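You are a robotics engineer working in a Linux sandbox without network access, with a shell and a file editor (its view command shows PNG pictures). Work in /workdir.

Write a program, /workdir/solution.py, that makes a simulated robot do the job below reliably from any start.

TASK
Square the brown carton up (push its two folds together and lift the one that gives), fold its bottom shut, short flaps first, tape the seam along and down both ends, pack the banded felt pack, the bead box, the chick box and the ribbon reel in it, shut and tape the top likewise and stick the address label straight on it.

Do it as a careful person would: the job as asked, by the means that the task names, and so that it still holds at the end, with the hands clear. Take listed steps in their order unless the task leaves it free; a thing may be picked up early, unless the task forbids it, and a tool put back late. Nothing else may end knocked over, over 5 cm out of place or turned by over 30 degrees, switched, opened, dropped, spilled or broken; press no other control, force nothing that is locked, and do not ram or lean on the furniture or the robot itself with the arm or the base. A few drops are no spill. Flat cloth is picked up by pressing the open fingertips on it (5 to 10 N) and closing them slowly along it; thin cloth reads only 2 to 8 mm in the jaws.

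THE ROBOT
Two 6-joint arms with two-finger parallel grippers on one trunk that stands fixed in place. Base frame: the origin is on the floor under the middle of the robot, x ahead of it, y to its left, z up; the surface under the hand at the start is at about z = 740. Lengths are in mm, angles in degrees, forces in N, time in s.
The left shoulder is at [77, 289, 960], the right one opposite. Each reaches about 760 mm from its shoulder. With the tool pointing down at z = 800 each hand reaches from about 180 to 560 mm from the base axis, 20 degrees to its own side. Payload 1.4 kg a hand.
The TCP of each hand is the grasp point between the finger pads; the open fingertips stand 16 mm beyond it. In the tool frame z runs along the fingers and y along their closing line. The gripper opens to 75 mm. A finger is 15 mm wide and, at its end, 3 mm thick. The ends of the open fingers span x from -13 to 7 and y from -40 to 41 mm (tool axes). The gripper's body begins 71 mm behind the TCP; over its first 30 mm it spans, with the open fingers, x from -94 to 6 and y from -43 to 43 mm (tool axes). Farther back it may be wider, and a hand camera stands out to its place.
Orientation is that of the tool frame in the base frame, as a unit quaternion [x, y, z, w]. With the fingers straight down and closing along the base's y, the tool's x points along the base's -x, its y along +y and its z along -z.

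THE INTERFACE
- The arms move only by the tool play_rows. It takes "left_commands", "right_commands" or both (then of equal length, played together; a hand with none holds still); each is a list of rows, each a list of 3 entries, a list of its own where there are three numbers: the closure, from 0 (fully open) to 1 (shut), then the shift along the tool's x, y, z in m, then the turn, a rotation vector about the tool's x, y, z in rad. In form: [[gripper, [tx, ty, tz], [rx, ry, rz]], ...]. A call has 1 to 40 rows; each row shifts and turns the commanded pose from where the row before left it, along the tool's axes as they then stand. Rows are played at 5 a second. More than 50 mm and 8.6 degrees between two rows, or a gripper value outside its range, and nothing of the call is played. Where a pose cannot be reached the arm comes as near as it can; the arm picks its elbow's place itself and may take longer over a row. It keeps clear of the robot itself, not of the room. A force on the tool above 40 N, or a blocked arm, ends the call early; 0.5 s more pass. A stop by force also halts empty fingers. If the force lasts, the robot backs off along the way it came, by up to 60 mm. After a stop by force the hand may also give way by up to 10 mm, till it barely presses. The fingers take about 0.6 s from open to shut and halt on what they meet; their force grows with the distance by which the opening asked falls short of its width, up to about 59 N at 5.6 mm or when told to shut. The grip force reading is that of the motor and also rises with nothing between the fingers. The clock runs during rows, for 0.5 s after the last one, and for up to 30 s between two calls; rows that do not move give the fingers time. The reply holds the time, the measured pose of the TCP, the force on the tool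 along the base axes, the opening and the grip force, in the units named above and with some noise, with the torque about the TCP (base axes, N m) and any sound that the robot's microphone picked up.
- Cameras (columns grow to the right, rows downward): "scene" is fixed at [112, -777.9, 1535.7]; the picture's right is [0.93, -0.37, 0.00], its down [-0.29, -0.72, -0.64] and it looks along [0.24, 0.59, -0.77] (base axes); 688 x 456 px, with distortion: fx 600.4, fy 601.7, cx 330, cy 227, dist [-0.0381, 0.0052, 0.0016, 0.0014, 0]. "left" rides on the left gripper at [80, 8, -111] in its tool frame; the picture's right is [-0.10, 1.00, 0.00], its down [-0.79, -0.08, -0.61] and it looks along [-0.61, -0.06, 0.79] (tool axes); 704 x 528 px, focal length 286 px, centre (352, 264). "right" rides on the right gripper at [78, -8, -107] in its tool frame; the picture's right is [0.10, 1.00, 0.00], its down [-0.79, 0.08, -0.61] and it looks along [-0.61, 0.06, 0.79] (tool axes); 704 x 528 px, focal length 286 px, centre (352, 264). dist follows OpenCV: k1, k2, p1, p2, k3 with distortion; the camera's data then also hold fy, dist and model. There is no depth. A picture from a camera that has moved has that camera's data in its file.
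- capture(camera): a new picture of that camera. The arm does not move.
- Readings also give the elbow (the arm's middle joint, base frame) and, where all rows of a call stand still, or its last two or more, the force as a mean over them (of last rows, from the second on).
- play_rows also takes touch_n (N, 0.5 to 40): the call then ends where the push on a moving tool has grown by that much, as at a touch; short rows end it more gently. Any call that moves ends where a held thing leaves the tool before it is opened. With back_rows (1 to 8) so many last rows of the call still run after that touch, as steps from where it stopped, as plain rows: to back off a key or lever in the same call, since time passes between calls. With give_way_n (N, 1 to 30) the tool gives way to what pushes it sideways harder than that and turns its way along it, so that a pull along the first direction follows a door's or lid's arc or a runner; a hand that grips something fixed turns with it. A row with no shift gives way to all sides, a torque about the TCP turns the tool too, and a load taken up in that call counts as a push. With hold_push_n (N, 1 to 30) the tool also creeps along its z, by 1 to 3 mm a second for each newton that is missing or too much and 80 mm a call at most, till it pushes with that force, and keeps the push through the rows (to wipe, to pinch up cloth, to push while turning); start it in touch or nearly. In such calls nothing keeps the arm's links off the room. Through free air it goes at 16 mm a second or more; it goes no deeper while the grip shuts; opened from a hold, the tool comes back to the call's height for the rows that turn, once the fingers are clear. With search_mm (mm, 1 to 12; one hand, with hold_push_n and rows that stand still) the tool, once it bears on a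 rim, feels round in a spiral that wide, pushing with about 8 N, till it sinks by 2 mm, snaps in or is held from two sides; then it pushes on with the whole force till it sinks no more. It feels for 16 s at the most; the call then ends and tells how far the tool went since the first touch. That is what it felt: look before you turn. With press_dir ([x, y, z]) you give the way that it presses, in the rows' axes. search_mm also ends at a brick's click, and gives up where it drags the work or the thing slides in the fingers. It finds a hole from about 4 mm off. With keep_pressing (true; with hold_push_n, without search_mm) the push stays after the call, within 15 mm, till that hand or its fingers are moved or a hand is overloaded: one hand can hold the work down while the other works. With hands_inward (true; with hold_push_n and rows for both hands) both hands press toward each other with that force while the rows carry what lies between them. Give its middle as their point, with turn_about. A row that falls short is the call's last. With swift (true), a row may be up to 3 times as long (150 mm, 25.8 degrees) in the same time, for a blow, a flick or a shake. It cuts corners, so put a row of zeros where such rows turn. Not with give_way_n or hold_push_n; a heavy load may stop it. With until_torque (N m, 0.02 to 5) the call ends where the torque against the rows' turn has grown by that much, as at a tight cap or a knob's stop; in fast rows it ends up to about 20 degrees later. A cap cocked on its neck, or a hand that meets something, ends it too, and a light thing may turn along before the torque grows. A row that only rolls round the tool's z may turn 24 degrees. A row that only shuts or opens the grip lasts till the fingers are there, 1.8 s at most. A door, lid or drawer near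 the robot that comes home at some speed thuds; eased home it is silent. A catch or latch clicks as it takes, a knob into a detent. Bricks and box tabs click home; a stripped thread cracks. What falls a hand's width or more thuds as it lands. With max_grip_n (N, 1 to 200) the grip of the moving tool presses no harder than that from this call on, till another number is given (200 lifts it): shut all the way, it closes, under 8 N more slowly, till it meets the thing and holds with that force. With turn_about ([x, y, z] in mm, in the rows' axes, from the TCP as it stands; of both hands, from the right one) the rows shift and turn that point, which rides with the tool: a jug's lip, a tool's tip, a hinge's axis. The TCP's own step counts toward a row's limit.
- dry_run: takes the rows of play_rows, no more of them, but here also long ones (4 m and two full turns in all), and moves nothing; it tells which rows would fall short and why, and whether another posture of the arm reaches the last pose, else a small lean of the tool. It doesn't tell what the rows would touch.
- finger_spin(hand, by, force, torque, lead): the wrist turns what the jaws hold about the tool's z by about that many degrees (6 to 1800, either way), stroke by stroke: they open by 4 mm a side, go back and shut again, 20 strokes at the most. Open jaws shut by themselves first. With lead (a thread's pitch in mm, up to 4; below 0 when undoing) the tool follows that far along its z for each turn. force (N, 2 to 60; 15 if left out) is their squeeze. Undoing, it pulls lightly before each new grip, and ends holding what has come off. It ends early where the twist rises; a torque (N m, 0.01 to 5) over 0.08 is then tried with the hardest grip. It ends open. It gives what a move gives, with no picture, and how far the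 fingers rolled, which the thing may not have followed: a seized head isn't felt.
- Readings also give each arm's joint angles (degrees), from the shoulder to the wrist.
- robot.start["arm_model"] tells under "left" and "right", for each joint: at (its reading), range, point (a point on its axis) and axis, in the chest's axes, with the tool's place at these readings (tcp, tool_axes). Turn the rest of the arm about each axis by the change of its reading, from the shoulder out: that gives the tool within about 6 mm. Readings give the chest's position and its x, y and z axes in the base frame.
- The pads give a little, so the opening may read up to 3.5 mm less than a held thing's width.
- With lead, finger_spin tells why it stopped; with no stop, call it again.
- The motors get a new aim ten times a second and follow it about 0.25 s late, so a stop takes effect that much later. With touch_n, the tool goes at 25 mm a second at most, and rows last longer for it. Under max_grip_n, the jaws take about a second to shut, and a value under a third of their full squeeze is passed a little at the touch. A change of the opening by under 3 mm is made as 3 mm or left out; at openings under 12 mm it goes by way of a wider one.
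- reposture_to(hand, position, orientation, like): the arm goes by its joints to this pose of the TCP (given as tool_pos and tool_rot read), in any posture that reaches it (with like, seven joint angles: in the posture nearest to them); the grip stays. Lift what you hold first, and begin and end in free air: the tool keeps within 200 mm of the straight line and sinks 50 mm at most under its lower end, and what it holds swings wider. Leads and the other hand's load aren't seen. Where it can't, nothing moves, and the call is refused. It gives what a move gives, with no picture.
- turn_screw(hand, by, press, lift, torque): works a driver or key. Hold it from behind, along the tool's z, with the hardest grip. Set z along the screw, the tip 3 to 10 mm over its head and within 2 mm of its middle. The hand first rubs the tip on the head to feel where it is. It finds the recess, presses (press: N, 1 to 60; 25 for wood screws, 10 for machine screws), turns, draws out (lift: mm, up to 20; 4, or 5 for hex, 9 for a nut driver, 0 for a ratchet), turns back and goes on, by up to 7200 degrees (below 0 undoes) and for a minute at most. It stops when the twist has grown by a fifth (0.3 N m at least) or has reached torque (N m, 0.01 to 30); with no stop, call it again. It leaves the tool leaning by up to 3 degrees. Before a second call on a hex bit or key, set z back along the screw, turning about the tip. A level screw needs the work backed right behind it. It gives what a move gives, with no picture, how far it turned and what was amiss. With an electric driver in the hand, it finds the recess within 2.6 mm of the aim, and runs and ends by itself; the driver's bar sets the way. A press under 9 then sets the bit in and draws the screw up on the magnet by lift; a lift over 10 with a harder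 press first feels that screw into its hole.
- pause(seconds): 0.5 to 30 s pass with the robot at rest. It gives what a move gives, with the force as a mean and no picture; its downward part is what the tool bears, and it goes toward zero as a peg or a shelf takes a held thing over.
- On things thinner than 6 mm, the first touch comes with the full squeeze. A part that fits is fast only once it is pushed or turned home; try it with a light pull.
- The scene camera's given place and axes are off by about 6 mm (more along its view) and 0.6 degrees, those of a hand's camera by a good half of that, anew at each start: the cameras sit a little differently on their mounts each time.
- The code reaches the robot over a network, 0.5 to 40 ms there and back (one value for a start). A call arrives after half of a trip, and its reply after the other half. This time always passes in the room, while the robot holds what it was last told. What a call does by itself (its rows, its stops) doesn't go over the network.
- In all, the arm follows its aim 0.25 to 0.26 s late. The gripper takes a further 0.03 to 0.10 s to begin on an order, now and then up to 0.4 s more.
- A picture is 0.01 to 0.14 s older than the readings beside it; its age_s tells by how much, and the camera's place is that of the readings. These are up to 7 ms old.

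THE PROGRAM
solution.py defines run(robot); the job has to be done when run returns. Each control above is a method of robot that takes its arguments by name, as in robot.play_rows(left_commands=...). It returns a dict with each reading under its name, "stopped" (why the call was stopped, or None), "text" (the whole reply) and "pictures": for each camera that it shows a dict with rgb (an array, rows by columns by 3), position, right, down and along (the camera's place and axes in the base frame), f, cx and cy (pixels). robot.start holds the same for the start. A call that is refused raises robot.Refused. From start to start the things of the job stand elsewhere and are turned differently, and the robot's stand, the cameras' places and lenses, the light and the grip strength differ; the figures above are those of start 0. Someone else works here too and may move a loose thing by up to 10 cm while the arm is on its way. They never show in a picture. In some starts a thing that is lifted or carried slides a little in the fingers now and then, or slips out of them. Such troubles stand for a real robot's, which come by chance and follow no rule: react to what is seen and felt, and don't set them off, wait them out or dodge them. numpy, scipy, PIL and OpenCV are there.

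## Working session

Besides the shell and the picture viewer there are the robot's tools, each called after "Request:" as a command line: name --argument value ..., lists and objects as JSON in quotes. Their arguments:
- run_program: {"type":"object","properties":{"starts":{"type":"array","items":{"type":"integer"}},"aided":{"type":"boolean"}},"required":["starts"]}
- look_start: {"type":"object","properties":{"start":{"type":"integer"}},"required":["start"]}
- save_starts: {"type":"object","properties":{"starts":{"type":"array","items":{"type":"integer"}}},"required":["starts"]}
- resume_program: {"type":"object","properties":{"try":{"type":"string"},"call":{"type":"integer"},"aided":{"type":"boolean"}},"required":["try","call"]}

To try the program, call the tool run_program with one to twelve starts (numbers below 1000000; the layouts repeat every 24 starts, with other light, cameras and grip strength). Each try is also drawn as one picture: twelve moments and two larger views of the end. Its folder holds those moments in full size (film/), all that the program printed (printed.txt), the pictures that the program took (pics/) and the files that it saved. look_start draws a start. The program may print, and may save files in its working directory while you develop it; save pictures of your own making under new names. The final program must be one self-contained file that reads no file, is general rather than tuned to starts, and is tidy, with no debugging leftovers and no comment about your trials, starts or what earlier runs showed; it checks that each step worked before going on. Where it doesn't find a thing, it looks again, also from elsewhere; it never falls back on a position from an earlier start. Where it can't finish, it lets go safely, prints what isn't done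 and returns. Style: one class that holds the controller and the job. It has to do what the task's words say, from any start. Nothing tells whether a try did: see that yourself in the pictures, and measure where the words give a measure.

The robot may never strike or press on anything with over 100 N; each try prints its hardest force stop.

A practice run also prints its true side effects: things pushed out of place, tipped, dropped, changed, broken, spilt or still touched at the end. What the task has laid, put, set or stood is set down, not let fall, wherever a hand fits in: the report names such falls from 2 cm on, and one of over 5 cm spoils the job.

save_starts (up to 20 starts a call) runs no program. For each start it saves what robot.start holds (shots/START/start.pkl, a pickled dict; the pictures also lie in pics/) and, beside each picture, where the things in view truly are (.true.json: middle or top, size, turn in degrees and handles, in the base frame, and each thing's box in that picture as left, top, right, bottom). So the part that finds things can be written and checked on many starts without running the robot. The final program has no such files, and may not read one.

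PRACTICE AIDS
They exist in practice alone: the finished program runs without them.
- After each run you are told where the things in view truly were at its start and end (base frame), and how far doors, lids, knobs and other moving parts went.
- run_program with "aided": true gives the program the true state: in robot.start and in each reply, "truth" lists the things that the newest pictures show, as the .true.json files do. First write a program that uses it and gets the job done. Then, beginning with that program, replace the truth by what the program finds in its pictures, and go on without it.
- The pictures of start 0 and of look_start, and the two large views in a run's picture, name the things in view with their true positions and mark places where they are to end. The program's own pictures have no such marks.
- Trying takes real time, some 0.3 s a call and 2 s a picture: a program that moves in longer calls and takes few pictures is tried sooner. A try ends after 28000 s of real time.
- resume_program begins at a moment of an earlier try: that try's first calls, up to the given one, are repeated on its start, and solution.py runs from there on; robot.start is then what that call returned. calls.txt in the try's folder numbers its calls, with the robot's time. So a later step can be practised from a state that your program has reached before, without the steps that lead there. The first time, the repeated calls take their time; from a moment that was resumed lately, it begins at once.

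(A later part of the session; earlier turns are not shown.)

```bash
cd /workdir && cat src/70_tape.py src/25_gun.py
```

```text
    # ------------------------------------------------------------------ the tape gun

    def gun_grip(self, place, heights):
        """Joint angles of the right arm for the taping grip on the lying gun, at these heights above it."""
        (origin, axes), (point, tool) = lying_gun(place), TAPING_GRIP
        return self.solve("right", origin + apply(axes, point) + times(heights, Z), axes @ tool)

    def grasp_gun(self, planner):
        """Take hold of the handle at the second knot of a way, and tell the way."""
        way = self.approach("gun", lambda: {"right": planner(self.places["gun"])})["right"]
        self.settle("right", way["q"][1])
        if not 17 < self.jaws("right", 0) < 29:
            self.release_gun(way["q"][:1])
            raise Trouble("the fingers missed the tape gun's handle")
        return way

    def release_gun(self, way_out):
        self.let_go("right", 48)
        self.play({"right": way_out + self.sag["right"]}, mm=20)

    def plan_slide(self, start, goal):
        """A way on which the hand takes the lying gun by its handle and slides it, about its roll, to a place."""
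        along, pitch, roll, side = combinations((-180, -210, -235, -265), range(-40, 41, 10), (-24, -12, 0, 12, 24), (1, -1))
        tool = turn(X, roll) @ frame(times(sin(pitch), X) - times(cos(pitch), Z), times(side, X))
        dislike = np.abs(along + 235) / 60 + np.abs(pitch) / 30 + np.abs(roll) / 3
        others, knots, crowding = self.within_reach("gun", "table"), [], 0
        for share, height, lifted in [(0, 70, 0), (0, 0, 0), *[(share, 6, 1) for share in np.linspace(0, 1, 6)], (1, 0, 0), (1, 70, 0)]:
            origin, axes = gun = lying_gun(between(start, goal, share, ROLL))
            crowding += np.maximum(GUN_BALLS[:, 3] + 10 - block_gaps(origin + GUN_BALLS[:, :3] @ axes.T, others), 0).max()
            knots.append(dict(place=origin + apply(axes, times(along, X) + 32 * Y) + times(height - 2 + lifted * np.abs(roll), Z),
                              axes=axes @ tool, dislike=dislike, blocks=others + [self.blocks["table"], *gun_blocks(gun).values()][:-1]))
        way = self.plan("right", knots, 0 * Z, 48, PARKED, rigid=True, touching=True)
        return way and {**way, "cost": way["cost"] + 2 * crowding, "goal": goal}

    def slide_gun(self, goal):
        """Slide the gun to a place, or as far toward it as the wrist can follow."""

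        def planner(start):
            swing, ways = (goal[2] - start[2] + 180) % 360 - 180, []
            for swing in (swing, swing - 360 * np.sign(swing))[:1 + (abs(swing) > 90)]:
                for share in (1, 0.6, 0.3):
                    way = self.plan_slide(start, between(start, vec(*goal[:2], start[2] + swing), share, ROLL))
                    ways += [(way["cost"] + (1 - share) * (200 + abs(swing)) + abs(swing) / 4, way)] if way else []
            return min(ways, key=lambda entry: entry[0])[1] if ways else None

        if not planner(self.places["gun"]):
            return self.draw_clear("gun", planner)
        way = self.grasp_gun(planner)
        self.follow({"right": way}, range(2, 9), mm=12, deg=4)
        self.note("gun", way["goal"])
        self.release_gun(way["q"][9:])
        if not self.glance("gun", ["right"]):
            self.locate("gun")

    def gun_lies_at(self, goal, mm=20, deg=9):
        first, last = (gun[0] + gun[1] @ ROLL for gun in map(lying_gun, (self.places["gun"], goal)))
        return np.linalg.norm(last - first) < mm and cos(goal[2] - self.places["gun"][2]) > cos(deg)

    def plan_take(self, place):
        """A way to the taping grip, which has the camera toward the gun's nose, and up with the gun."""
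        q = self.gun_grip(place, [70, 0, 40, 90])
        room = min(margin(q).min(), self.clearance("right", q, self.surroundings("gun", "table")).min())
        return dict(q=q, opening=48, room=room) if room > 3 else None

    def handy_place(self):
        """A place near the one at which the gun was found, and from which the hand can take it for taping."""
        start = self.gun_home

        def moved(step):
            return start + step - np.pad(((turn(Z, start[2] + step[2]) - turn(Z, start[2])) @ ROLL)[:2], (0, 1))

        def room(step):
            aside = 0.1 if self.ashore(patch(moved(step), -150, -50, 110)) > 10 else -0.3
            return min((self.plan_take(moved(step)) or {"room": -20})["room"], 18) - np.abs(step) @ vec(0.04, -aside, 0.02)

        return moved(max(np.column_stack(combinations((0, -40, -80), (0, -20), range(-20, 91, 5))), key=room))

    def gun_is_handy(self):
        way = self.plan_take(self.places["gun"])
        return bool(way) and self.gun_lies_at(self.handy_place(), *((40, 20) if way["room"] > 9 else ()))

    def ready_gun(self):
        self.slide_gun(self.handy_place())

    def take_gun(self):
        self.achieve("turn the tape gun to the hand", self.ready_gun, self.gun_is_handy)
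        way = self.grasp_gun(self.plan_take)
        gun = lying_gun(self.places["gun"])
        position, tool = self.pose("right")
        point, axes = TAPING_GRIP
        held = tool.T @ gun[1]
        held = frame(held[:, 2] - Y * held[1, 2], held[:, 0] - Y * held[1, 0])
        self.gun_in_hand = -held @ (gun[1].T @ (position - gun[0]) * vec(1, 0, 1) + point * Y), held
        self.hold("right", "gun", load=np.column_stack([self.gun_in_hand[0] + GUN_BALLS[:, :3] @ held.T, GUN_BALLS[:, 3]]))
        self.gun_sight = self.view("right").mask("gun")
        self.play({"right": way["q"][2:] + self.sag["right"]}, mm=12)
        self.check_gun()

    def check_gun(self):
        """The hand's camera has to show the gun as it did when the jaws had shut on it, but for what a glare may hide."""
        sight = self.view("right").mask("gun")
        less, more = sorted((sight.sum(), self.gun_sight.sum()))
        if (sight & self.gun_sight).sum() < max(0.85 * less, 0.5 * more):
            raise Trouble("the tape gun has slid in the fingers")

    def gun_aim(self, origin, axes, force=0 * Z, weight=GUN_WEIGHT):
        """The aim at which the held gun's roller stands at a place and pushes with a force."""
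        point, held = self.gun_in_hand
        q = self.solve("right", origin, axes @ held.T, point)
        return self.loaded("right", q, force, point) + self.loaded("right", q, weight * Z, point + held @ GUN_MASS) - q

    def lay_gun(self):
        self.places["gun"] = self.handy_place()
        origin, axes = lying_gun(self.places["gun"])
        self.travel({"right": self.gun_aim(origin + 60 * Z, axes)})
        self.play({"right": [self.gun_aim(origin + 8 * Z, axes), self.gun_aim(origin, axes, weight=0)]}, mm=8)
        self.release_gun(self.gun_grip(self.places["gun"], [30, 70]))

    # ------------------------------------------------------------------ taping

    def roll(self, lane, along, height, tilt, into=None, push=0.0, feel=True, mm=6.0):
        """One step of the roller in the plane of the seam: it pushes into a face and keeps its place otherwise.

        The lane holds the carton's pose, the force found so far, how far off its faces were felt and the tape's
        sounds. Tells by how much the roller missed its place.
        """
        centre, axes = lane["box"]
        point = self.gun_in_hand[0]
        place, force = vec(along, 0, height) + lane["shift"], lane["force"]
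        if into is not None:
            place, force = place + GUN_GIVE * into * push, force + into * (push - force @ into)
        if not self.play({"right": [self.gun_aim(centre + axes @ place, axes @ rolling(tilt), axes @ force)]}, mm=mm):
            raise Trouble("the tape gun was stopped")
        lane["heard"] += re.findall("rip|snap", str(self.reading["heard"]))
        miss = place - axes.T @ (self.pose("right", point=point)[0] - centre)
        if np.linalg.norm(miss / vec(50, 25, 60)) > 1:
            raise Trouble("the tape gun ran off the seam")
        motion = self.jacobian("right", self.angles("right"), point) @ axes
        lane["force"] = force + np.clip(0.8 * np.linalg.solve(1000 * motion.T @ (motion / STIFFNESS[:, None]), miss), -2, 2)
        if into is not None and feel:
            lane["shift"] = np.clip(lane["shift"] - into * (miss @ into), -12, 12)
        return miss

    def roller_angles(self, lane, along, height, tilt):
        centre, axes = lane["box"]
        return self.gun_aim(centre + axes @ vec(along, 0, height), axes @ rolling(tilt), weight=0)

    def new_lane(self):
        centre, axes = self.box
        return dict(box=(centre, axes * vec(-1, -1, 1)), force=0 * Z, shift=0 * Z, heard=[])

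    def hold_flaps(self):
        """The left hand's open fingertips shut both long flaps and hold the carton down."""

        def planner():
            blocks = self.surroundings("carton") + [whole_carton(self.box, (FLAP, 0))]
            knots = [hold_knot(self.box, *step, blocks) for step in ((75, 0), (45, 0), (25, 6), (10, 11), (0, 16))]
            beside = self.roller_angles(self.new_lane(), -98, ON_TOP, -5)
            return {"left": self.plan("left", knots, TIP, 60, beside, rigid=True, touching=True)}

        self.track(self.approach("carton", planner), range(1, 5), gain=0.5, most=20)
        self.expect(self.box, SHUT, self.bends[5:])

    def plan_hold(self, lane):
        """A way on which the left hand's shut fingertips hold the carton down on its tape, out of the gun's way."""
        centre, axes = self.box
        blocks = self.surroundings("carton") + [whole_carton(self.box, (FLAP, 0))]
        beside = [self.roller_angles(lane, *step) for step in ((90, ON_TOP, -52), (ON_WALL, -3, -52), (ON_WALL, -3, -25))]
        tools, ways = ATTITUDES[ATTITUDES[:, 2, 2] < -cos(45)], []
        for along, across in ((0, 10), (25, 10), (0, 35), (25, 35), (-20, 35), (0, 55)):
            spot = centre + axes @ vec(along, across, HALF_HEIGHT + CARD / 2)
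            knots = [press_knot(spot + height * Z, Z, force, blocks, tools) for height, force in ((40, 0), (3, 0), (0, 15))]
            ways.append(self.plan("left", knots, TIP, 0, dict(q=beside, opening=22), rigid=True, touching=True))
        return min(filter(None, ways), key=lambda way: way["cost"], default=None)

    def lane_room(self, lane):
        """How far the right arm stays from the ends of its joints and from the robot's beam while it tapes."""
        q = np.array([self.roller_angles(lane, *step) for step in (
            (-152, -2, -3), (-ON_WALL, ON_TOP, -3), (5, ON_TOP, -32), (90, ON_TOP, -52), (ON_WALL, ON_TOP, -52), (ON_WALL, -3, -52),
            (ON_WALL, -3, -25), (ON_WALL + 40, 40, -40))])
        return min(margin(q).min(), self.clearance("right", q, [self.blocks["beam"]]).min() + 5)

    def tape_up(self, lane):
        """Stick the tape on the right end wall, roll up it and set the roller on the seam."""
        centre, axes = lane["box"]
        self.travel({"right": self.gun_aim(centre + axes @ vec(-152, 0, -2), axes @ rolling(-3))})
        for along in (-145, -134):
            self.roll(lane, along, -3, -3)
        self.check_gun()
        for push in (3, 4.5, 6, 7, 8):
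            if push <= 6 or not lane["heard"]:
                self.roll(lane, -ON_WALL, -3, -3, X, push)
        for height, push in ((12, 5.5), (30, 5), (43, 4.5), (48, 2)):
            self.roll(lane, -ON_WALL, height, -3, X, push, feel=height < 40)
        if lane["heard"][-1:] != ["rip"]:
            raise Trouble("the tape didn't take on the end wall")
        lane["heard"] = ["rip"]
        self.roll(lane, -ON_WALL - 1, 58, -3, X, 1, feel=False)
        for along, height in ((-118, ON_TOP + 1), (-107, ON_TOP + 1), (-103, ON_TOP)):
            self.roll(lane, along, height, -3)
        for along, push in ((-101, 1), (-97, 4), (-89, 7), (-78, 9)):
            self.roll(lane, along, ON_TOP, -3, -Z, push)

    def tape_down(self, lane):
        """Roll over the left edge and down the end wall; tells whether the tape came all this way in one piece."""
        for along, push, ease in ((98, 7, 1), (104, 4, 0.8), (117, 1, 0.6), (119, 1, 1), (121, 1, 1), (123, 1, 1), (125, 1, 1)):
            lane["force"][0] *= ease
            miss = self.roll(lane, along, ON_TOP, -52, -Z, push, feel=False)
            if miss[2] > 6 or along - miss[0] > 113:
                break
        lane["force"][2], lane["shift"][2] = 0, min(lane["shift"][2], 0)
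        self.roll(lane, ON_WALL + 2, 50, -52, -X, 0, feel=False)
        for push in (2, 1, 0, 0):
            if self.roll(lane, ON_WALL, 44, -52, -X, push, feel=False)[2] > -7:
                break
        for height, push in ((41, 5), (27, 5.5), (14, 5.5)):
            self.roll(lane, ON_WALL, height, -52, -X, push)
        whole = "snap" not in lane["heard"]
        self.roll(lane, ON_WALL, -1, -52, -X, 5.5)
        return whole

    def cut_tape(self, lane):
        """Tip the blade into the tape till it snaps, and back off."""
        for push in (3.5, 1):
            for height, tilt in ((-1, -44), (-2, -37), (-3, -31), (-3, -25), (0, -18), (2, -12)):
                if lane["heard"][-1] == "rip":
                    self.roll(lane, ON_WALL, height, tilt, -X, push, feel=False)
            self.roll(lane, ON_WALL + 5, 0, -40, -X, 0, feel=False)
            if lane["heard"][-1] == "snap":
                return self.roll(lane, ON_WALL + 40, 40, -40, mm=12)
        raise Trouble("the tape wasn't cut")

    def tape(self):
        """With the gun in hand, tape up the right end wall, along the seam and down the left end wall, and cut."""
        lane = self.new_lane()
        holding = {"left": self.plan_hold(lane)}
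        if not holding["left"] or self.lane_room(lane) < 2:
            raise NoWay("the hands find no way along the seam")
        self.hold_flaps()
        self.tape_up(lane)
        self.lift_off("left", 60 * Z - 50 * self.box[1][:, 0])
        self.park("left")
        for along, tilt in ((-55, -12), (-25, -22), (5, -32), (35, -42), (65, -50), (90, -52)):
            self.roll(lane, along, ON_TOP, tilt, -Z, 8, mm=8)
        self.arrive(holding)
        self.follow(holding, [1, 2])
        whole = self.tape_down(lane)
        self.cut_tape(lane)
        self.lift_off("left", 50 * Z)
        self.park("left")
        if not whole:
            raise Trouble("the tape broke on the seam")

    def seal(self):
        """Tape the seam, lay the gun down and see whether the tape covers the seam all along."""
        self.bring(self.work, WORK_AZIMUTH)
        self.achieve("take the tape gun", self.take_gun)
        self.tape()
        self.lay_gun()
        colours = self.on_top(self.locate("carton"))
        taped = (np.abs(colours - np.nanmedian(colours)) > 0.08).any(0)
        if min(self.bends[3:5]) < 72 or taped[:, 33:42].mean() < 0.85:
            raise Trouble("the tape doesn't hold the seam")


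# The tape gun, in axes that start at its roller: x to its nose, y to the side of its roll, z up as it lies.
ROLLER, GUN_HEIGHT, GUN_WEIGHT = 12.0, 29.0, 3.3
ON_WALL, ON_TOP = OUTSIDE[0] + ROLLER, HALF_HEIGHT + CARD / 2 + ROLLER
ROLL, GUN_MASS, GUN_GIVE = vec(-102, 58, 0), vec(-120, 60, -10), vec(1.1, 0, 0.3)
GUN_BALLS = np.array([(0, 0, z, ROLLER) for z in (-14, 0, 14)]
                     + [(ROLL[0] + 39 * cos(a), ROLL[1] + 39 * sin(a), z, 14) for a in range(0, 360, 30) for z in (-12, 12)]
                     + [(x, 32, 0, 16) for x in (-175, -210, -245, -280)]
                     + [(x, y, -26, 3) for x, y in ((-25, 0), (-55, 3), (-90, 5), (-125, 12), (-160, 15), (-25, 25), (-160, 70))])
TAPING_GRIP = vec(-178, 32, -7), frame(vec(sin(15), 0, -cos(15)), X)


def gun_blocks(gun):
    origin, axes = gun
    return {**{f"gun roll {number}": block for number, block in enumerate(disc(origin + axes @ ROLL, 53, GUN_HEIGHT))},
            "gun nose": (origin + axes @ vec(-72, 22, 0), axes, vec(86, 36, GUN_HEIGHT)),
            "gun handle": (origin + axes @ vec(-228, 32, 0), axes, vec(68, 10, 16))}


def lying_gun(place):
    return vec(*place[:2], TABLE + GUN_HEIGHT), turn(Z, place[2])


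def rolling(tilt):
    """The axes of the gun as it rolls along x; at no tilt its nose points down."""
    nose, side = vec(sin(tilt), 0, -cos(tilt)), vec(-cos(tilt), 0, -sin(tilt))
    return np.column_stack([nose, side, np.cross(nose, side)])


def hold_knot(box, height, force, blocks):
    """A knot at which the open fingertips press both long flaps down."""
    centre, axes = box
    tilt, side, swivel = combinations(range(-50, 51, 10), (1, -1), (-20, 0, 20))
    tool = turn(Z, swivel) @ frame(times(sin(tilt), axes[:, 0]) - times(cos(tilt), Z), times(side, axes[:, 0]))
    return dict(place=centre + times(HALF_HEIGHT + CARD / 2 + height + 7.5 * np.abs(tool[:, 2, 0]), Z), axes=tool,
                force=-force * Z, blocks=blocks, dislike=(tilt / 40) ** 2 + (swivel / 20) ** 2)
```

```bash
cd /workdir && cat src/50_turn.py src/40_square.py
```

```text
    # ------------------------------------------------------------------ turning the carton

    def flight(self, start, goal, roll, ends, size):
        """Poses (share of the way, centre, axes) in which the carton goes clear of the table, rolling about its x."""
        (centre, axes), (end_centre, end_axes) = start, goal
        swing = Rotation.from_matrix(end_axes @ (axes @ turn(X, roll)).T).as_rotvec()
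        path = [(share, centre + (end_centre - centre) * share,
                 Rotation.from_rotvec(swing * share).as_matrix() @ axes @ turn(X, roll * share))
                for share in np.linspace(0, 1, 3 + int(abs(roll) / 18))]
        lifts = [TABLE + 20 - lowest_point(whole_carton(box, ends, size)) for _, *box in path]
        return [(share, c + Z * lift, a) for lift, (share, c, a) in zip(lifts, path)]

    def plan_stand(self, hand, start, goal, ends, size, bend=28.0):
        """A way on which one hand takes the lying carton by its upper near flap and stands it up.

        The hand comes from above, so the jaws first bend the flap up; the carton follows as it is lifted.
        """
        centre, axes = start
        hinge = vec(0, CARD / 2 - size[1], -HALF_HEIGHT)
        tilted = axes @ turn(X, -bend)
        taken = centre + axes @ hinge - tilted @ hinge, tilted
        slant, side, along = combinations(range(-72, 73, 6), (1, -1), (-30, -15, 0, 15, 30))
        fingers = times(cos(slant), Z) + times(sin(slant), X)
        grip = frame(fingers, times(side, np.cross(Y, fingers)))
        point = hinge - (FLAP - 12) * Z + times(along, X)
        steps = ([(taken[0] + rise * Z, tilted, back, start) for rise, back in ((-18, 60), (-16, -12), (6, -12))]
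                 + [(c, a, 0, (c, a)) for _, c, a in self.flight(taken, goal, bend - 90, ends, size)]
                 + [(goal[0] - 3 * Z, goal[1], 0, goal), (*goal, 50, goal)])
        knots = [dict(place=c + apply(a, point - back * fingers), axes=a @ grip, dislike=np.abs(along) / 60,
                      blocks=self.surroundings("carton") + tube(box, hinge, ends, size)) for c, a, back, box in steps]
        return self.plan(hand, knots, 0 * Z, 64, PARKED, rigid=True)

    def take_flap(self, hand):
        self.hold(hand, "flap")
        if not 0.8 < self.jaws(hand, 0) < 8:
            raise Trouble("the fingers missed the flap")

    def stand_up(self, goal, ends, size):
        """Stand the lying carton up; its poses go with the size, which tells whether it lies lengthwise or crosswise."""
        twist = turn(Z, -90 * (size is CROSSWISE))
        ways = self.approach("carton", lambda: self.best_hand(
            lambda hand: self.plan_stand(hand, (self.box[0], self.box[1] @ twist), goal, ends, size)))
        (hand, way), = ways.items()
        last = len(way["q"]) - 1
        self.follow(ways, [1, 2])
        self.take_flap(hand)
        self.expect(upright(goal[0], goal[1] @ twist.T), OPEN, self.bends[1:5])
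        self.follow(ways, range(3, last), mm=12, deg=4)
        self.let_go(hand, 30)
        self.follow(ways, [last], mm=12)
        self.locate("carton")

    def plan_squeeze(self, start, path, spot, squeeze):
        """Ways on which the fingertips hold the tall carton by its long walls while it goes through some poses.

        The poses are crosswise, each with the weight that a hand bears. The fingers hold only with their ends, so they
        have to point nearly straight at the walls.
        """
        steps = ([(*start, 0, gap, force) for gap, force in ((18, 0), (3, 0), (0, squeeze))] + [(*pose, 0, squeeze) for pose in path]
                 + [(*path[-1], gap, 0) for gap in (3, 28)])
        knots = {hand: [] for hand in SIDE}
        for centre, axes, weight, gap, force in steps:
            blocks = self.surroundings("carton") + [whole_carton((centre, axes), (FLAP, 40), CROSSWISE + 40 * Y)]
            for hand in SIDE:
                out = -SIDE[hand] * axes[:, 0]
                knot = press_knot(centre + out * (CROSSWISE[0] + gap) + axes @ spot, out, force, blocks,
                                  ATTITUDES[ATTITUDES[:, :, 2] @ out < -cos(36)])
                knots[hand].append({**knot, "force": knot["force"] + weight * Z, "dislike": 8 * knot["dislike"]})
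        return self.plan_both("squeeze the carton", {hand: dict(knots=knots[hand], point=TIP, opening=0, touching=True) for hand in SIDE})

    def lay_down(self):
        """Both hands lift the carton left of its middle, so that it turns by its own weight, and set it on its right end."""
        self.bring(self.work, WORK_AZIMUTH + 2)
        start = crosswise(self.box)

        def planner(azimuth):
            goal = lying(start[0][:2] + 40 * X[:2], azimuth, CROSSWISE)
            path = [(*pose, 0.5) for _, *pose in self.flight(start, goal, -90, (FLAP, 2), CROSSWISE)]
            return goal, self.plan_squeeze(start, path + [(goal[0] - 2 * Z, goal[1], 0)], vec(0, -55, -5), 8)

        goal, ways = first_way(planner, (80, 70, 90, 60))
        self.approach("carton", lambda: ways)
        self.expect((goal[0], goal[1] @ turn(Z, 90)), SHUT, OPEN)
        self.follow(ways, range(1, len(ways["left"]["q"])), mm=8, deg=3.5)
        self.locate("carton")

    # ------------------------------------------------------------------ sliding the standing carton

    def plan_shift(self, hand, poses):
        """A way on which one hand takes the carton by a flap that stands up, and slides it; a function gives its poses."""
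        folds = dict(zip(FLAPS, self.bends[1:5]))
        slant, side = combinations(range(-60, 61, 6), (1, -1))
        knots = []
        for share, back in [(0, 65), (0, 0), (0.33, 0), (0.67, 0), (1, 0), (1, 65)]:
            box, places, tools = poses(share), [], []
            for name in (name for name in FLAPS if folds[name] < 30):
                point, normal = on_flap(box, name, folds[name], FLAP - 14, off=0)
                fingers = times(cos(slant), unit(crease(box, name)[0] - point)) + times(sin(slant), np.cross(Z, crease(box, name)[1]))
                places.append(point - back * fingers)
                tools.append(frame(fingers, times(side, np.cross(normal, fingers))))
            knots.append(dict(place=np.vstack(places), axes=np.vstack(tools), dislike=np.tile(np.abs(slant) / 40, len(tools)),
                              blocks=self.surroundings("carton") + open_carton(box, folds)))
        return self.plan(hand, knots, 0 * Z, 40, PARKED, rigid=True)

    def shift(self, place, swing):
        """Slide the carton to a place and turn it: by a flap if one stands up, else by its walls or on its top."""
        centre, axes = self.box

        def poses(share, height=0.0):
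            return centre + share * vec(*place - centre[:2], 0) + height * Z, turn(Z, share * swing) @ axes

        if min(self.bends[1:5]) < 30:
            ways = self.approach("carton", lambda: self.best_hand(lambda hand: self.plan_shift(hand, poses)))
            hand, = ways
            self.settle(hand, ways[hand]["q"][1])
            self.take_flap(hand)
            self.follow(ways, [2, 3, 4], mm=10)
            self.let_go(hand, 40)
            self.follow(ways, [5], mm=15)
        elif min(self.bends[5:]) < 30:
            path = [(*crosswise(poses(share)), 0) for share in (0.33, 0.67, 1)]
            ways = first_way(lambda along: self.plan_squeeze(crosswise(self.box), path, vec(0, along, -10), 5), (-30, 0, -60, 30))
            self.follow(self.approach("carton", lambda: ways), range(1, 8))
        else:
            self.follow(self.approach("carton", lambda: self.plan_drag(
                lambda share: poses(share, HALF_HEIGHT + CARD / 2), TOP_ARMS, 11, 75)), range(1, 8))
        self.expect(poses(1), self.bends[1:5], self.bends[5:], self.bends[0])
        self.locate("carton")

    def bring(self, place, azimuth):
        """Bring the carton toward a place unless it is near enough; where the hands found no way it has to be nearer."""
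        for _ in range(3):
            centre, axes = self.box
            swing = (azimuth - arctan(axes[1, 0], axes[0, 0]) + 90) % 180 - 90
            if max(np.linalg.norm(place - centre[:2]) / 28, abs(swing) / 10) > (0.4 if self.cramped else 1):
                with suppress(NoWay):
                    first_way(lambda share: self.shift(centre[:2] + share * (place - centre[:2]), share * swing), (1, 0.5))

    # ------------------------------------------------------------------ squaring the carton

    def squaring(self, flat, steps, heights):
        """Ways on which the fingertips push the two folds together while the right one follows its fold up.

        The hands lean, with the jaws so far open that one fingertip stands on the table while the other is level with
        the fold. A step holds the wall's angle, the push, the right hand's lift, a gap to the folds and a slide.
        """
        origin, (along, away, _) = flat[0], flat[1].T
        deg, push, lift, gap, slide = np.array(steps, float).T
        low = origin + times(slide - HALF_LENGTH, along) + CARD * Z
        high = low + times(2 * HALF_LENGTH + 2 * HALF_WIDTH * cos(deg), along) + times(2 * HALF_WIDTH * sin(deg), Z)
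        diagonal, risen, slope = unit(high - low), np.clip((deg - 20) / 70, 0, 1.3), np.tan(np.radians(GAUGE_LEAN))
        climb = np.clip(deg - 55, 0, 20)
        plans = {"left": (low + times(climb * cos(deg) - gap, along) + times(climb * sin(deg), Z),
                          times(slope + 0.8 * risen, along) + times(0.15 * risen, away),
                          times(push * (diagonal @ along), along) - times(3 * (gap <= 0) * (deg < 50), Z)),
                 "right": (high + times(gap, along), times(0.45 * risen, away) - slope * along,
                           times(lift, Z) - times(push, diagonal))}
        ways = {}
        for hand, (place, lean, force) in plans.items():
            q = self.solve(hand, place + times(heights[hand], Z), frame(lean - Z, -away), GAUGE_TIP[hand])
            ways[hand] = dict(q=q, aims=self.loaded(hand, q, force, GAUGE_TIP[hand]), opening=GAUGE[hand])
        return ways

    def open_up(self):
        """Push the folds together, lift the right one past the square and slide the carton to where it has room."""
        ways = self.approach("flat carton", lambda: self.squaring(
            on_table(self.places["flat carton"]), [(2, 0, 0, 14, 0)] * 3, dict.fromkeys(SIDE, vec(55, 20, -11))))
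        flat = on_table(self.places["flat carton"])
        self.follow(ways, [1, 2], mm=6)
        heights = {hand: self.pose(hand, point=GAUGE_TIP[hand])[0][2] - self.pose(hand, ways[hand]["q"][2], GAUGE_TIP[hand])[0][2] - 11
                   for hand in SIDE}
        steps = [(deg, push * (1 + self.attempt / 10), lift, 0, 0) for deg, push, lift in (
            (2, 0, -3), (2, 3, -3), (2, 6, -2), (2, 12, 0), (2, 18, 1), (5, 18, 1), (9, 18, 1), (13, 17, 1), (20, 15, 1),
            (30, 12, 0), (45, 9, 0), (60, 6, 0))]
        steps += [(deg, 4, 0, 0, share * SLIDE) for deg, share in ((70, 0), (80, 0), (88, 0.5), (96, 1), (105, 1))]
        self.follow(self.squaring(flat, steps, heights), range(len(steps)), deg=2.5)
        return flat[0] + SLIDE * flat[1][:, 0], flat[1]

    def overbend(self, flat):
        """The right fingertip bends the walls far past the square, so that they spring back to it."""
        origin, (along, away, _) = flat[0], flat[1].T
        self.lift_off("left", 70 * Z - 90 * along)
        self.park("left")
        deg = vec(112, 120, 127, 133, 137, 128, 120, 112, 104, 96, 88)
        radius = 2 * HALF_WIDTH + np.where(np.arange(11) > 4, 1.2 * np.maximum(125 - deg, 0), 0)
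        place = origin + times(HALF_LENGTH + radius * cos(deg), along) + times(CARD + radius * sin(deg), Z)
        q = self.solve("right", place, self.pose("right")[1], GAUGE_TIP["right"])
        force = times(np.where(np.arange(11) > 4, np.clip((deg - 105) / 12, 0, 3), 4), -Z)
        ways = {"right": dict(q=q, aims=self.loaded("right", q, force, GAUGE_TIP["right"]))}
        self.track(ways, [0, 1, 2, 3, 4, 4], gain=0.5, most=7, mm=12)
        self.call("pause", seconds=20)
        self.follow(ways, range(5, 11), mm=18)
        self.lift_off("right", 30 * Z + 60 * along)

    def square(self):
        self.make_room()
        flat = self.open_up()
        self.overbend(flat)
        self.expect(lying(flat[0][:2], self.places["flat carton"][2] + 180), OPEN, OPEN)
        self.locate("carton")
```

```bash
cd /workdir && d=runs/115_start51; grep -n -A14 '== step 10' $d/log.txt | cut -c1-260 | head -50; cat tq.py; cat slips.py | head -30
```

```text
"tq.py RUN START first last : both tips in the carton's frame, call by call"
import sys; sys.path.insert(0,'/workdir')
from x3 import *
r,k,a,b=map(int,sys.argv[1:5])
for c in range(a,b+1):
    try: st=load_state(r,c,k)
    except Exception as e: continue
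    g=Dev(None,None,at=1); g.__dict__.update(st)
    if c==a: C,B=g.box
    rd=g.reading
    print(c,'%.0f'%rd['t'],*['%s %s F%s z%s m%.0f'%(h[0],f0(B.T@(g.pose(h,None,TIP)[0]-C)),f0(B.T@g.push(h,TIP)),f1(B.T@g.pose(h)[1][:,2]),margin(g.aim[h])) for h in SIDE],rd.get('heard') or '',(rd.get('stopped') or '')[:40])
import sys; sys.path.insert(0,'/workdir')
from dev import *
for d in sorted(glob.glob('/workdir/runs/%s_start*'%sys.argv[1])):
  last={}; out=[]
  for f in sorted(glob.glob(d+'/state/*.pk'),key=lambda f:int(os.path.basename(f)[:-3])):
    s=pickle.load(open(f,'rb')); r=s['reading']
    for h in SIDE:
        if s['held'][h]:
            v=(s['held'][h][0],r[h+'_grip_width'],r[h+'_grip_force'])
            if h not in last or abs(v[1]-last[h][1])>.8 or abs(v[2]-last[h][2])>4: out.append('%s%d %s %.1f/%.0f'%('' if h in last else '\n  '+h[0]+' ',s['calls'],'' if h in last else v[0].split()[0],*v[1:])); last[h]=v
        else: last.pop(h,0)
  print(d[-14:],' '.join(out))
```

```bash
cd /workdir && cat dev.py | cut -c1-220
```

```text
"dev layer: truth, logging, resume"
import sys,os,glob,pickle,builtins,time,traceback
exec(compile(''.join(open(f).read() for f in sorted(glob.glob('/workdir/src/*.py'))),'/workdir/core.py','exec'))
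open('/workdir/core.py','w').write(''.join(open(f).read() for f in sorted(glob.glob('/workdir/src/*.py'))))
A=vec
INRUN='/runs/' in os.getcwd(); _log=open('log.txt','w') if INRUN else sys.stdout
def print(*a,**k): builtins.print(*a,**k,file=_log,flush=True)
def f0(v): return '['+' '.join('%.0f'%x for x in np.ravel(v))+']'
def f1(v): return '['+' '.join('%.1f'%x for x in np.ravel(v))+']'
def f2(v): return '['+' '.join('%.2f'%x for x in np.ravel(v))+']'
CAL0={'left':(A(-0.52,0.84,-0.10,0.68,0.69,1.11),A(-2.13,-2.05,5.12),A(-0.30,-0.34,6.84,0.12,-0.18,-0.04)),'right':(A(0.65,0.14,0.44,-0.97,2.31,0.85),A(3.71,2.62,-2.31),A(11.12,1.28,-12.51,-0.02,-0.42,-0.07))}
CAL1={'left':(A(-1.39,0.88,0,-1.26,-0.17,-0.90),A(-13.17,-8.39,0.87),A(-3.61,-3.27,-2.15,-0.24,0.17,0.02)),'right':(A(-0.08,-0.75,0.52,-5.53,0.48,0.76),A(-21.67,1.47,-0.17),A(-4.33,0.26,6.04,-0.08,-0.05,0.06))}
def load_state(run,call,start='*'):
    return pickle.load(open(glob.glob('/workdir/runs/%03d_start%s/state/%d.pk'%(run,start,call))[0],'rb'))
class Any:
    def __init__(s,v): s.v=v
    def __repr__(s): return "any"
    __array_ufunc__=None
    __lt__=__gt__=__le__=__ge__=lambda a,b:True
    __sub__=__add__=lambda a,b:a
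class Mock:
    "kinematic stand-in for the robot"
    class Refused(Exception): pass
    def __init__(s,start): s.start=start; s.r=dict(start); s.P=None
    def play_rows(s,**kw):
        r={k:v for k,v in s.r.items() if 'reach' not in k}; r['stopped']=None; r['heard']=None
        for h in SIDE:
            for i,(g,t,w) in enumerate(kw.get(h+'_commands',[])):
                assert np.linalg.norm(t)<=.05 and np.linalg.norm(w)<=.1501,(t,w)
                p,R=s.P[h]; p=p+R@A(*t)*1000; R=R@Rotation.from_rotvec(w).as_matrix(); q=inverse(h,p,R)
                if (q<LOWEST-A(0,0,17,0,0,0)).any() or (q>HIGHEST).any(): r[h+' hand out of reach']=(i,f0(p),f0(q)); break
                s.P[h]=(p,R); r[h+'_joint angles']=list(np.insert(q,2,0)); r[h+'_grip_width']=75*(1-g); r[h+'_tool_pos']=p; r[h+'_tool_rot']=Rotation.from_matrix(R).as_quat()
        r['t']+=.5+.2*max(len(kw.get(h+'_commands',[])) for h in SIDE); s.r=r; return r
    def pause(s,seconds): return s.r
    def capture(s,camera): return dict(s.r,pictures={camera:pickle.load(open('/workdir/shots/1/start.pkl','rb'))['pictures'][camera]})
class Dev(Packer):
    def __init__(s,robot,cal=None,at=None):
        "at=(run,call): resume"
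        if robot is None:
            if isinstance(at,tuple): st=load_state(*at); robot=Mock(st['reading'])
            else:
                import json; r=pickle.load(open('/workdir/shots/%d/start.pkl'%(at if at is not None else 1),'rb')); r['truth']=[t for j in glob.glob('/workdir/shots/%d/pics/*.true.json'%(at if at is not None else 1)) for
        super().__init__(robot); s.T={}; s.calls=0; s.mem={}; s.verbose=True
        if isinstance(at,tuple):
            try: s.__dict__.update(load_state(*at))
            except IndexError:
                print('no state'); s.calls=at[1]
                for h in SIDE: s.opening[h]=s.reading[h+'_grip_width']
            s.reading=robot.start
            if s.gun_home is None and 'gun' in s.places: s.gun_home=s.places['gun']
            if s.__dict__.get('inland') is not None: s.corner=table_corner(s.inland>0)
            if 'holding' in s.__dict__: s.last_seen=s.box,s.bends; del s.holding
        for h,c in (cal or {}).items(): s.error[h]=s.calibration[h]=np.concatenate(c) if len(c)==3 else c
        if isinstance(robot,Mock): robot.P={h:forward(h,s.aim[h])[:2] for h in SIDE}
        s.heed(); s.dirty=False
    def heed(s):
        t=s.reading.get('truth') or []; s.T.update({x['name']:x for x in t}); s.fresh={x['name'] for x in t}
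    def save(s):
        if INRUN and s.dirty:
            os.makedirs('state',exist_ok=True); d={k:v for k,v in s.__dict__.items() if k not in('robot','verbose','watch') and not callable(v)}; d['reading']={k:v for k,v in s.reading.items() if k!='pictures'}
            if 'after' in d: d['aim']={**d['aim'],**d.pop('after')}
            pickle.dump(d,open('state/%d.pk'%s.calls,'wb')); s.dirty=False
    def call(s,name,**kw):
        r=super().call(name,**kw); s.calls+=1; s.heed(); s.dirty=True
        extra={k:v for k,v in r.items() if not k.startswith(('left_','right_','chest','left joints','right joints','stopped')) and k not in('t','taken','text','truth','pictures','arm_model') and v}
        if extra.get('heard')=='rip': extra.pop('heard')
        if r.get('stopped') or extra: print('  !!',s.calls,(r.get('stopped') or '')[:200],extra)
        if name!='play_rows': s.save()
        return r
    def play(s,*a,**k):
        ok=super().play(*a,**k); s.save(); return ok
    def jaws(s,*a,**k):
        w=super().jaws(*a,**k); s.save(); return Any(w) if isinstance(s.robot,Mock) else w
    watch=False
    def follow(s,W,knots,*a,**k):
        knots=list(knots)
        for ks in([[n] for n in knots] if s.watch==2 else [knots]):
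            super().follow(W,ks,*a,**k)
            if s.watch: print('k%d'%ks[-1],*[f0(s.pose(h,None,TIP)[0]-s.pose(h,W[h]['q'][ks[-1]],TIP)[0])+f0(s.push(h,TIP)) for h in SIDE if h in W],end=' '); s.show()
    def say(s,*a): print('%3d %5.1f'%(s.calls,s.reading['t']),*a)
    def snap(s,cam,name=None):
        pic=s.call('capture',camera=cam)['pictures'][cam]; s.save()
        if name and INRUN: cv2.imwrite(name+'.png',pic['rgb'][...,::-1]); pickle.dump(dict(pic=pic,q={h:s.angles(h) for h in SIDE},truth=s.reading.get('truth')),open(name+'.pkl','wb'))
        return pic
    def flaps(s):
        return ' '.join('%s:%.0f'%(''.join(w[0] for w in n.split()[2:]),t['now']) for n,t in sorted(s.T.items()) if n in s.fresh and 'now' in t and abs(t['now'])>0.6 and 'back wall' not in n and 'left wall' not in n)
    def true_box(s):
        T=s.T; th=[T[k]['now'] for k in('brown carton left wall','brown carton right wall') if k in s.fresh]; th=th[0] if th else 90
        ct,st=cos(th),sin(th); M=[];W=[]
        wall={'front':A(-75*ct,75*st+1.75,0),'back':A(75*ct,-75*st-1.75,0),'left':A(-110-1.75*st,-1.75*ct,0),'right':A(110+1.75*st,1.75*ct,0)}
        for k,p in wall.items():
            nm='brown carton' if k=='front' else 'brown carton %s wall'%k
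            if nm in s.fresh: M.append(p); W.append(T[nm]['centre'])
            for end,sg in(('top',1),('bottom',-1)):
                nm='brown carton %s %s flap'%(k,end)
                if nm in s.fresh: M.append(p+Z*sg*(48 if k in('front','back') else 44.9)); W.append(T[nm]['pivot'])
        if len(M)<3: return np.zeros(3),np.eye(3)
        M,W=np.array(M),np.array(W,float); R=Rotation.align_vectors(W-W.mean(0),M-M.mean(0))[0].as_matrix()
        return W.mean(0)-R@M.mean(0),R
    def true_skew(s):
        c,B=s.true_box(); U=upright(c,B)[1]; th=[s.T[k]['now'] for k in('brown carton left wall','brown carton right wall') if k in s.fresh]; th=th[0] if th else 90
        d=U.T@B@A(-cos(th),sin(th),0); return arctan(d[0]*np.sign(d[1]),abs(d[1]))
    def show(s,name=None,cam='scene'):
        if name is not None: s.snap(cam,name)
        c,B=s.true_box(); s.say('BOX',f0(c),'az%.0f'%(arctan(B[1,0],B[0,0])%180),'' if abs(B[2,2])>.9995 else 'x'+f2(B[:,0])+'z'+f2(B[:,2]),s.flaps()); return c,B
    def true_flat(s):
        t=s.T['brown carton']; return A(*t['centre'][:2],740),turn(Z,t['yaw'])
    def true_gun(s):
        t=s.T['red tape gun']; G=turn(Z,t['yaw']); return A(*t['centre'])+G@A(141.5,-49.5,0),G
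    def roll(s,lane,along,height,tilt,*a,**k):
        if isinstance(s.robot,Mock): lane['force']=0*Z; lane['shift']=0*Z
        miss=0*Z
        try: miss=super().roll(lane,along,height,tilt,*a,**k)
        except Trouble as e:
            if not(isinstance(s.robot,Mock) and 'ran off' in str(e)): raise
        if s.watch:
            c,B=upright(*s.true_box()); B=B*A(-1,-1,1); p,R=s.pose('right',None,s.gun_in_hand[0]); G=R@s.gun_in_hand[1]; Gb=B.T@G
            slip=f0(G.T@(A(*s.T['red tape gun']['centre'])-p)-A(-141.5,49.5,0)) if 'red tape gun' in s.fresh else '?'
            s.say('%4d %3d %3d'%(along,height,tilt),'at',f0(B.T@(p-c)),'tau%.0f'%arctan(Gb[0,0],-Gb[2,0]),'F',f1(lane['force']),'sh',f0(lane['shift']),'slip',slip,'box',f0(B.T@(c-lane['box'][0])),'%.0f'%(arctan(B[1,0],B[
        if isinstance(s.robot,Mock): lane['heard'].append('snap' if along>120 and tilt>-41 else 'rip'); miss=0*Z
        return miss
    def view(s,hand):
        v=super().view(hand); s.save()
        if INRUN: pickle.dump(dict(pic=s.reading['pictures'][hand],hand=hand,q=s.angles(hand),truth=s.reading.get('truth')),open('v%03d.pkl'%s.calls,'wb')) if s.keep else 0
        return v
    keep=True
    def survey(s,V):
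        s.verbose=False; r=super().survey(V); s.verbose=True
        s.say('survey',' '.join('%s %.2f %s;'%(n.split()[0],r[n],f0(p)) for n,p in s.places.items()))
        k=int(os.getcwd().split('start')[1])%24
        if min(r.values())>.5 and not truth_places(k): pickle.dump((s.calibration,dict(s.places),s.inland),open('/workdir/st/lay%d.pk'%k,'wb'))
        return r
    def shows_inside(s,name,view):
        if isinstance(s.robot,Mock): return True
        r=super().shows_inside(name,view); s.say('inside',name,r); s.goods(); return r
    def on_top(s,views):
        if isinstance(s.robot,Mock): m=np.full((2,105,75),.38); m[:,:,26:49]=.6; m[:,24:80,5:43]=.05; return m
        return super().on_top(views)
    def see_label(s):
        r=super().see_label(); s.say('label seen',r if r is None else f1(r)); t=s.T.get('address label')
        if t and not isinstance(s.robot,Mock): c,B=upright(*s.true_box()); s.say('label true',f0(B.T@(A(*t['centre'])-c)),'yaw %.0f'%(t['yaw']-arctan(B[1,0],B[0,0])),t['foot_top_z'],'address label' in s.fresh)
        return r
    def best_fit(s,views,model,shifts,*a):
        r=super().best_fit(views,model,shifts,*a)
        if s.verbose: s.say('   fit',model['colour'],len(views),'x%d'%len(shifts),'%.2f'%r[0],f0(r[1]),'d',f0((r[1]-model['guess'])[:3]))
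        return r
    def check_gun(s):
        if isinstance(s.robot,Mock): return
        try: super().check_gun()
        finally:
            p=s.reading['pictures']['right']; m=View('right',s.angles('right'),p,s.white['right']).mask('gun'); r=s.gun_sight
            P,R=s.pose('right',None,s.gun_in_hand[0]); G=R@s.gun_in_hand[1]; t=s.T['red tape gun']
            s.say('gun iou %.3f area %d %d shift'%((m&r).sum()/(m|r).sum(),r.sum(),m.sum()),f1(np.argwhere(m).mean(0)-np.argwhere(r).mean(0)) if m.any() else '', 'true',f0(G.T@(A(*t['centre'])-P)-A(-141.5,49.5,0)))
    def glance(s,name,hands): return True if isinstance(s.robot,Mock) else super().glance(name,hands)
    def locate(s,name):
        if isinstance(s.robot,Mock): s.overview(s.corners(name).mean(0)); return
        try: return super().locate(name)
        finally:
            if name=='carton' and s.T: s.show(); print('          skew %.0f'%s.true_skew()) if abs(s.true_skew())>3 else 0
    def goods(s):
        c,B=upright(*s.true_box())
        s.say(*['%s %s %.0f%s;'%(n.split()[-2],f0(B.T@(A(*t['centre'])-c)+Z*(c[2]-740)),t['yaw']-arctan(B[1,0],B[0,0]),'' if n in s.fresh else '(old)') for n,t in s.T.items() if n.replace('banded ','') in GOODS])
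    def true_things(s):
        for n,t in s.T.items():
            if 'size' in t and 'centre' in t and 'carton' not in n and 'label' not in n and 'gun' not in n: s.blocks[n.replace('banded ','')]=(A(*t['centre']),turn(Z,t['yaw']),A(*t['size'])/2)
        if 'address label' in s.T:
            t=s.T['address label']; R=turn(Z,t['yaw']); s.blocks['feeder']=(A(*t['centre'][:2],778)+R@A(0,15,0),R,A(60,72,40))
def guarded(f):
    def run(robot):
        try: f(robot)
        except Exception as e: print('FAIL',repr(e),[(f.name,f.lineno) for f in traceback.extract_tb(e.__traceback__)][3:])
    return run

def truth_places(k):
    "places of a layout from the survey fits or the true files"
    import json
    f=glob.glob('/workdir/st/lay%d.pk'%k)
    if f: return pickle.load(open(f[0],'rb'))
    f=glob.glob('/workdir/runs/08[34]_start%d/fit.pk'%k)
    if f: E,R,_,inl=pickle.load(open(f[0],'rb')); return E,R,inl
class Blind(Dev):
    "mock with known places"
    def __init__(s,k): super().__init__(None,None,at=k%24); s.k=k; s.verbose=False
    def survey(s,V):
        E,R,inl=truth_places(s.k); s.corner=table_corner(inl>0); s.calibration=dict(E); s.error=dict(E)
        for n,p in R.items(): s.note(n,p)
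        return {}
def go(g,first=0,last=99):
    for i,f in list(enumerate(g.steps()))[first:last]:
        t=time.process_time(); g.achieve(*f); g.dirty=True; g.save(); g.say('== step',i,f[0],'cpu %.0f'%(time.process_time()-t))
```

```bash
cd /workdir && d=runs/115_start51; ls $d | head -20; grep -n -E '== step|Trouble|felt|!!' $d/log.txt | cut -c1-220 | head -50; for k in 15 62; do grep -n -B4 -A4 'missed the felt' runs/115_start$k/log.txt | cut -c1-200; done
```

```text
calls.txt
film
film.png
log.txt
pics
printed.txt
solution.py
state
v003.pkl
v005.pkl
v007.pkl
v009.pkl
v011.pkl
v013.pkl
v015.pkl
v017.pkl
v019.pkl
v022.pkl
v024.pkl
v026.pkl
1: 38  58.4 survey flat 0.99 [408 -249 -178]; gun 0.98 [513 -655 5]; feeder 0.82 [515 61 -90]; ribbon 0.93 [250 -3 -4]; felt 0.97 [370 188 85]; bead 0.74 [191 181 184]; chick 0.88 [330 -26 92];
2: 38  58.4 == step 0 find the things cpu 17
5: 49  88.6 == step 1 turn the tape gun to the hand cpu 2
22:109 243.3 == step 2 square the carton up cpu 24
29:120 272.5 == step 3 stand it bottom up cpu 5
35:137 305.7 == step 4 fold the bottom's short flaps cpu 7
39:152 354.9 == step 5 crease the bottom's short flaps cpu 4
43:175 399.9 == step 6 fold the bottom's long flaps cpu 3
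48:  !! 234  {'heard': 'snap'}
51:245 526.7 == step 7 tape the bottom cpu 3
56:253 549.8 == step 8 lay the carton down cpu 4
62:264 575.6 == step 9 stand it top up cpu 3
63:267 583.0    fit felt pack 1 x1 0.97 [372 189 85] d [2 0 -0]
64:Trouble while trying to pack the felt pack: the fingers missed the felt pack.
67:282 609.9 inside felt pack False
68:282 609.9 felt [-149 418 26] 112; bead [-280 404 14] 13; chick [2 491 17] -81(old); ribbon [-194 232 12] 99;
69:284 615.0    fit felt pack 1 x1 0.16 [364 190 102] d [-9 2 17]
70:284 615.0    fit felt pack 1 x1 0.16 [349 199 103] d [-24 11 18]
71:287 619.0    fit felt pack 2 x1 0.08 [358 191 109] d [-14 2 24]
72:287 619.0    fit felt pack 2 x1 0.07 [328 183 131] d [-8 7 11]
73:287 619.0    fit felt pack 2 x1 0.12 [373 136 177] d [-7 16 27]
74:287 619.0    fit felt pack 2 x1 0.08 [361 239 39] d [5 -5 -6]
75:290 622.0    fit felt pack 2 x1 0.12 [357 178 103] d [-16 -10 18]
76:290 622.0    fit felt pack 2 x1 0.08 [335 180 132] d [-1 8 12]
77:290 622.0    fit felt pack 2 x1 0.06 [337 264 103] d [29 16 -32]
78:290 622.0    fit felt pack 2 x1 0.04 [342 90 106] d [-26 -14 -29]
79:322 673.0    fit felt pack 15 x1 0.10 [346 175 92] d [-27 -14 7]
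80:322 673.0    fit felt pack 15 x1 0.16 [332 167 111] d [-8 -5 -9]
81:322 673.0    fit felt pack 15 x1 0.08 [383 134 156] d [3 22 6]
82:322 673.0    fit felt pack 15 x1 0.09 [300 127 12] d [-8 19 -18]
83:Trouble while trying to pack the felt pack: the felt pack can't be found as it should be.
86:330 687.5 inside felt pack False
87:330 687.5 felt [-149 418 26] 112; bead [-280 404 14] 13; chick [2 491 17] -81(old); ribbon [-194 232 12] 99;
88:332 692.6    fit felt pack 1 x1 0.15 [364 191 102] d [-9 2 17]
89:332 692.6    fit felt pack 1 x1 0.14 [349 201 104] d [-24 12 19]
90:335 696.7    fit felt pack 2 x1 0.06 [358 193 111] d [-14 5 26]
91:335 696.7    fit felt pack 2 x1 0.09 [328 182 131] d [-8 6 11]
92:335 696.7    fit felt pack 2 x1 0.09 [371 125 154] d [-9 5 4]
93:335 696.7    fit felt pack 2 x1 0.06 [299 148 -4] d [-5 36 -19]
94:338 699.8    fit felt pack 2 x1 0.12 [356 183 103] d [-16 -5 18]
95:338 699.8    fit felt pack 2 x1 0.08 [337 178 135] d [1 6 15]
96:338 699.8    fit felt pack 2 x1 0.07 [341 256 53] d [-11 8 8]
97:338 699.8    fit felt pack 2 x1 0.04 [349 99 122] d [-23 -5 -13]
98:370 751.0    fit felt pack 15 x1 0.12 [355 173 103] d [-17 -15 18]
99:370 751.0    fit felt pack 15 x1 0.13 [332 167 111] d [-8 -5 -9]
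100:370 751.0    fit felt pack 15 x1 0.09 [393 123 143] d [13 11 -7]
101:370 751.0    fit felt pack 15 x1 0.06 [301 124 13] d [-7 16 -17]
102:Trouble while trying to pack the felt pack: the felt pack can't be found as it should be.
105:378 765.6 inside felt pack False
106:378 765.6 felt [-149 418 26] 112; bead [-280 404 14] 13; chick [2 491 17] -81(old); ribbon [-194 232 12] 99;
3- 41  77.3    fit gun 1 x1 0.96 [670 -694 6] d [1 -1 -0]
4- 49  86.7    fit gun 1 x1 0.96 [598 -693 16] d [3 1 -0]
5- 49  86.7 == step 1 turn the tape gun to the hand cpu 2
6- 52  95.0    fit felt pack 1 x1 0.97 [543 19 94] d [0 0 0]
7:Trouble while trying to move the felt pack out of the way: the fingers missed the felt pack.
8- 64 112.3    fit carton 2 x1 0.99 [449 -243 -95] d [-1 0 -0]
9- 67 118.0    fit felt pack 1 x1 0.97 [549 19 95] d [6 -0 1]
10- 82 146.3    fit carton 2 x1 0.98 [450 -245 -95] d [1 -1 -0]
11- 87 159.9    fit carton 2 x1 0.99 [416 -175 -90] d [6 -10 0]
```

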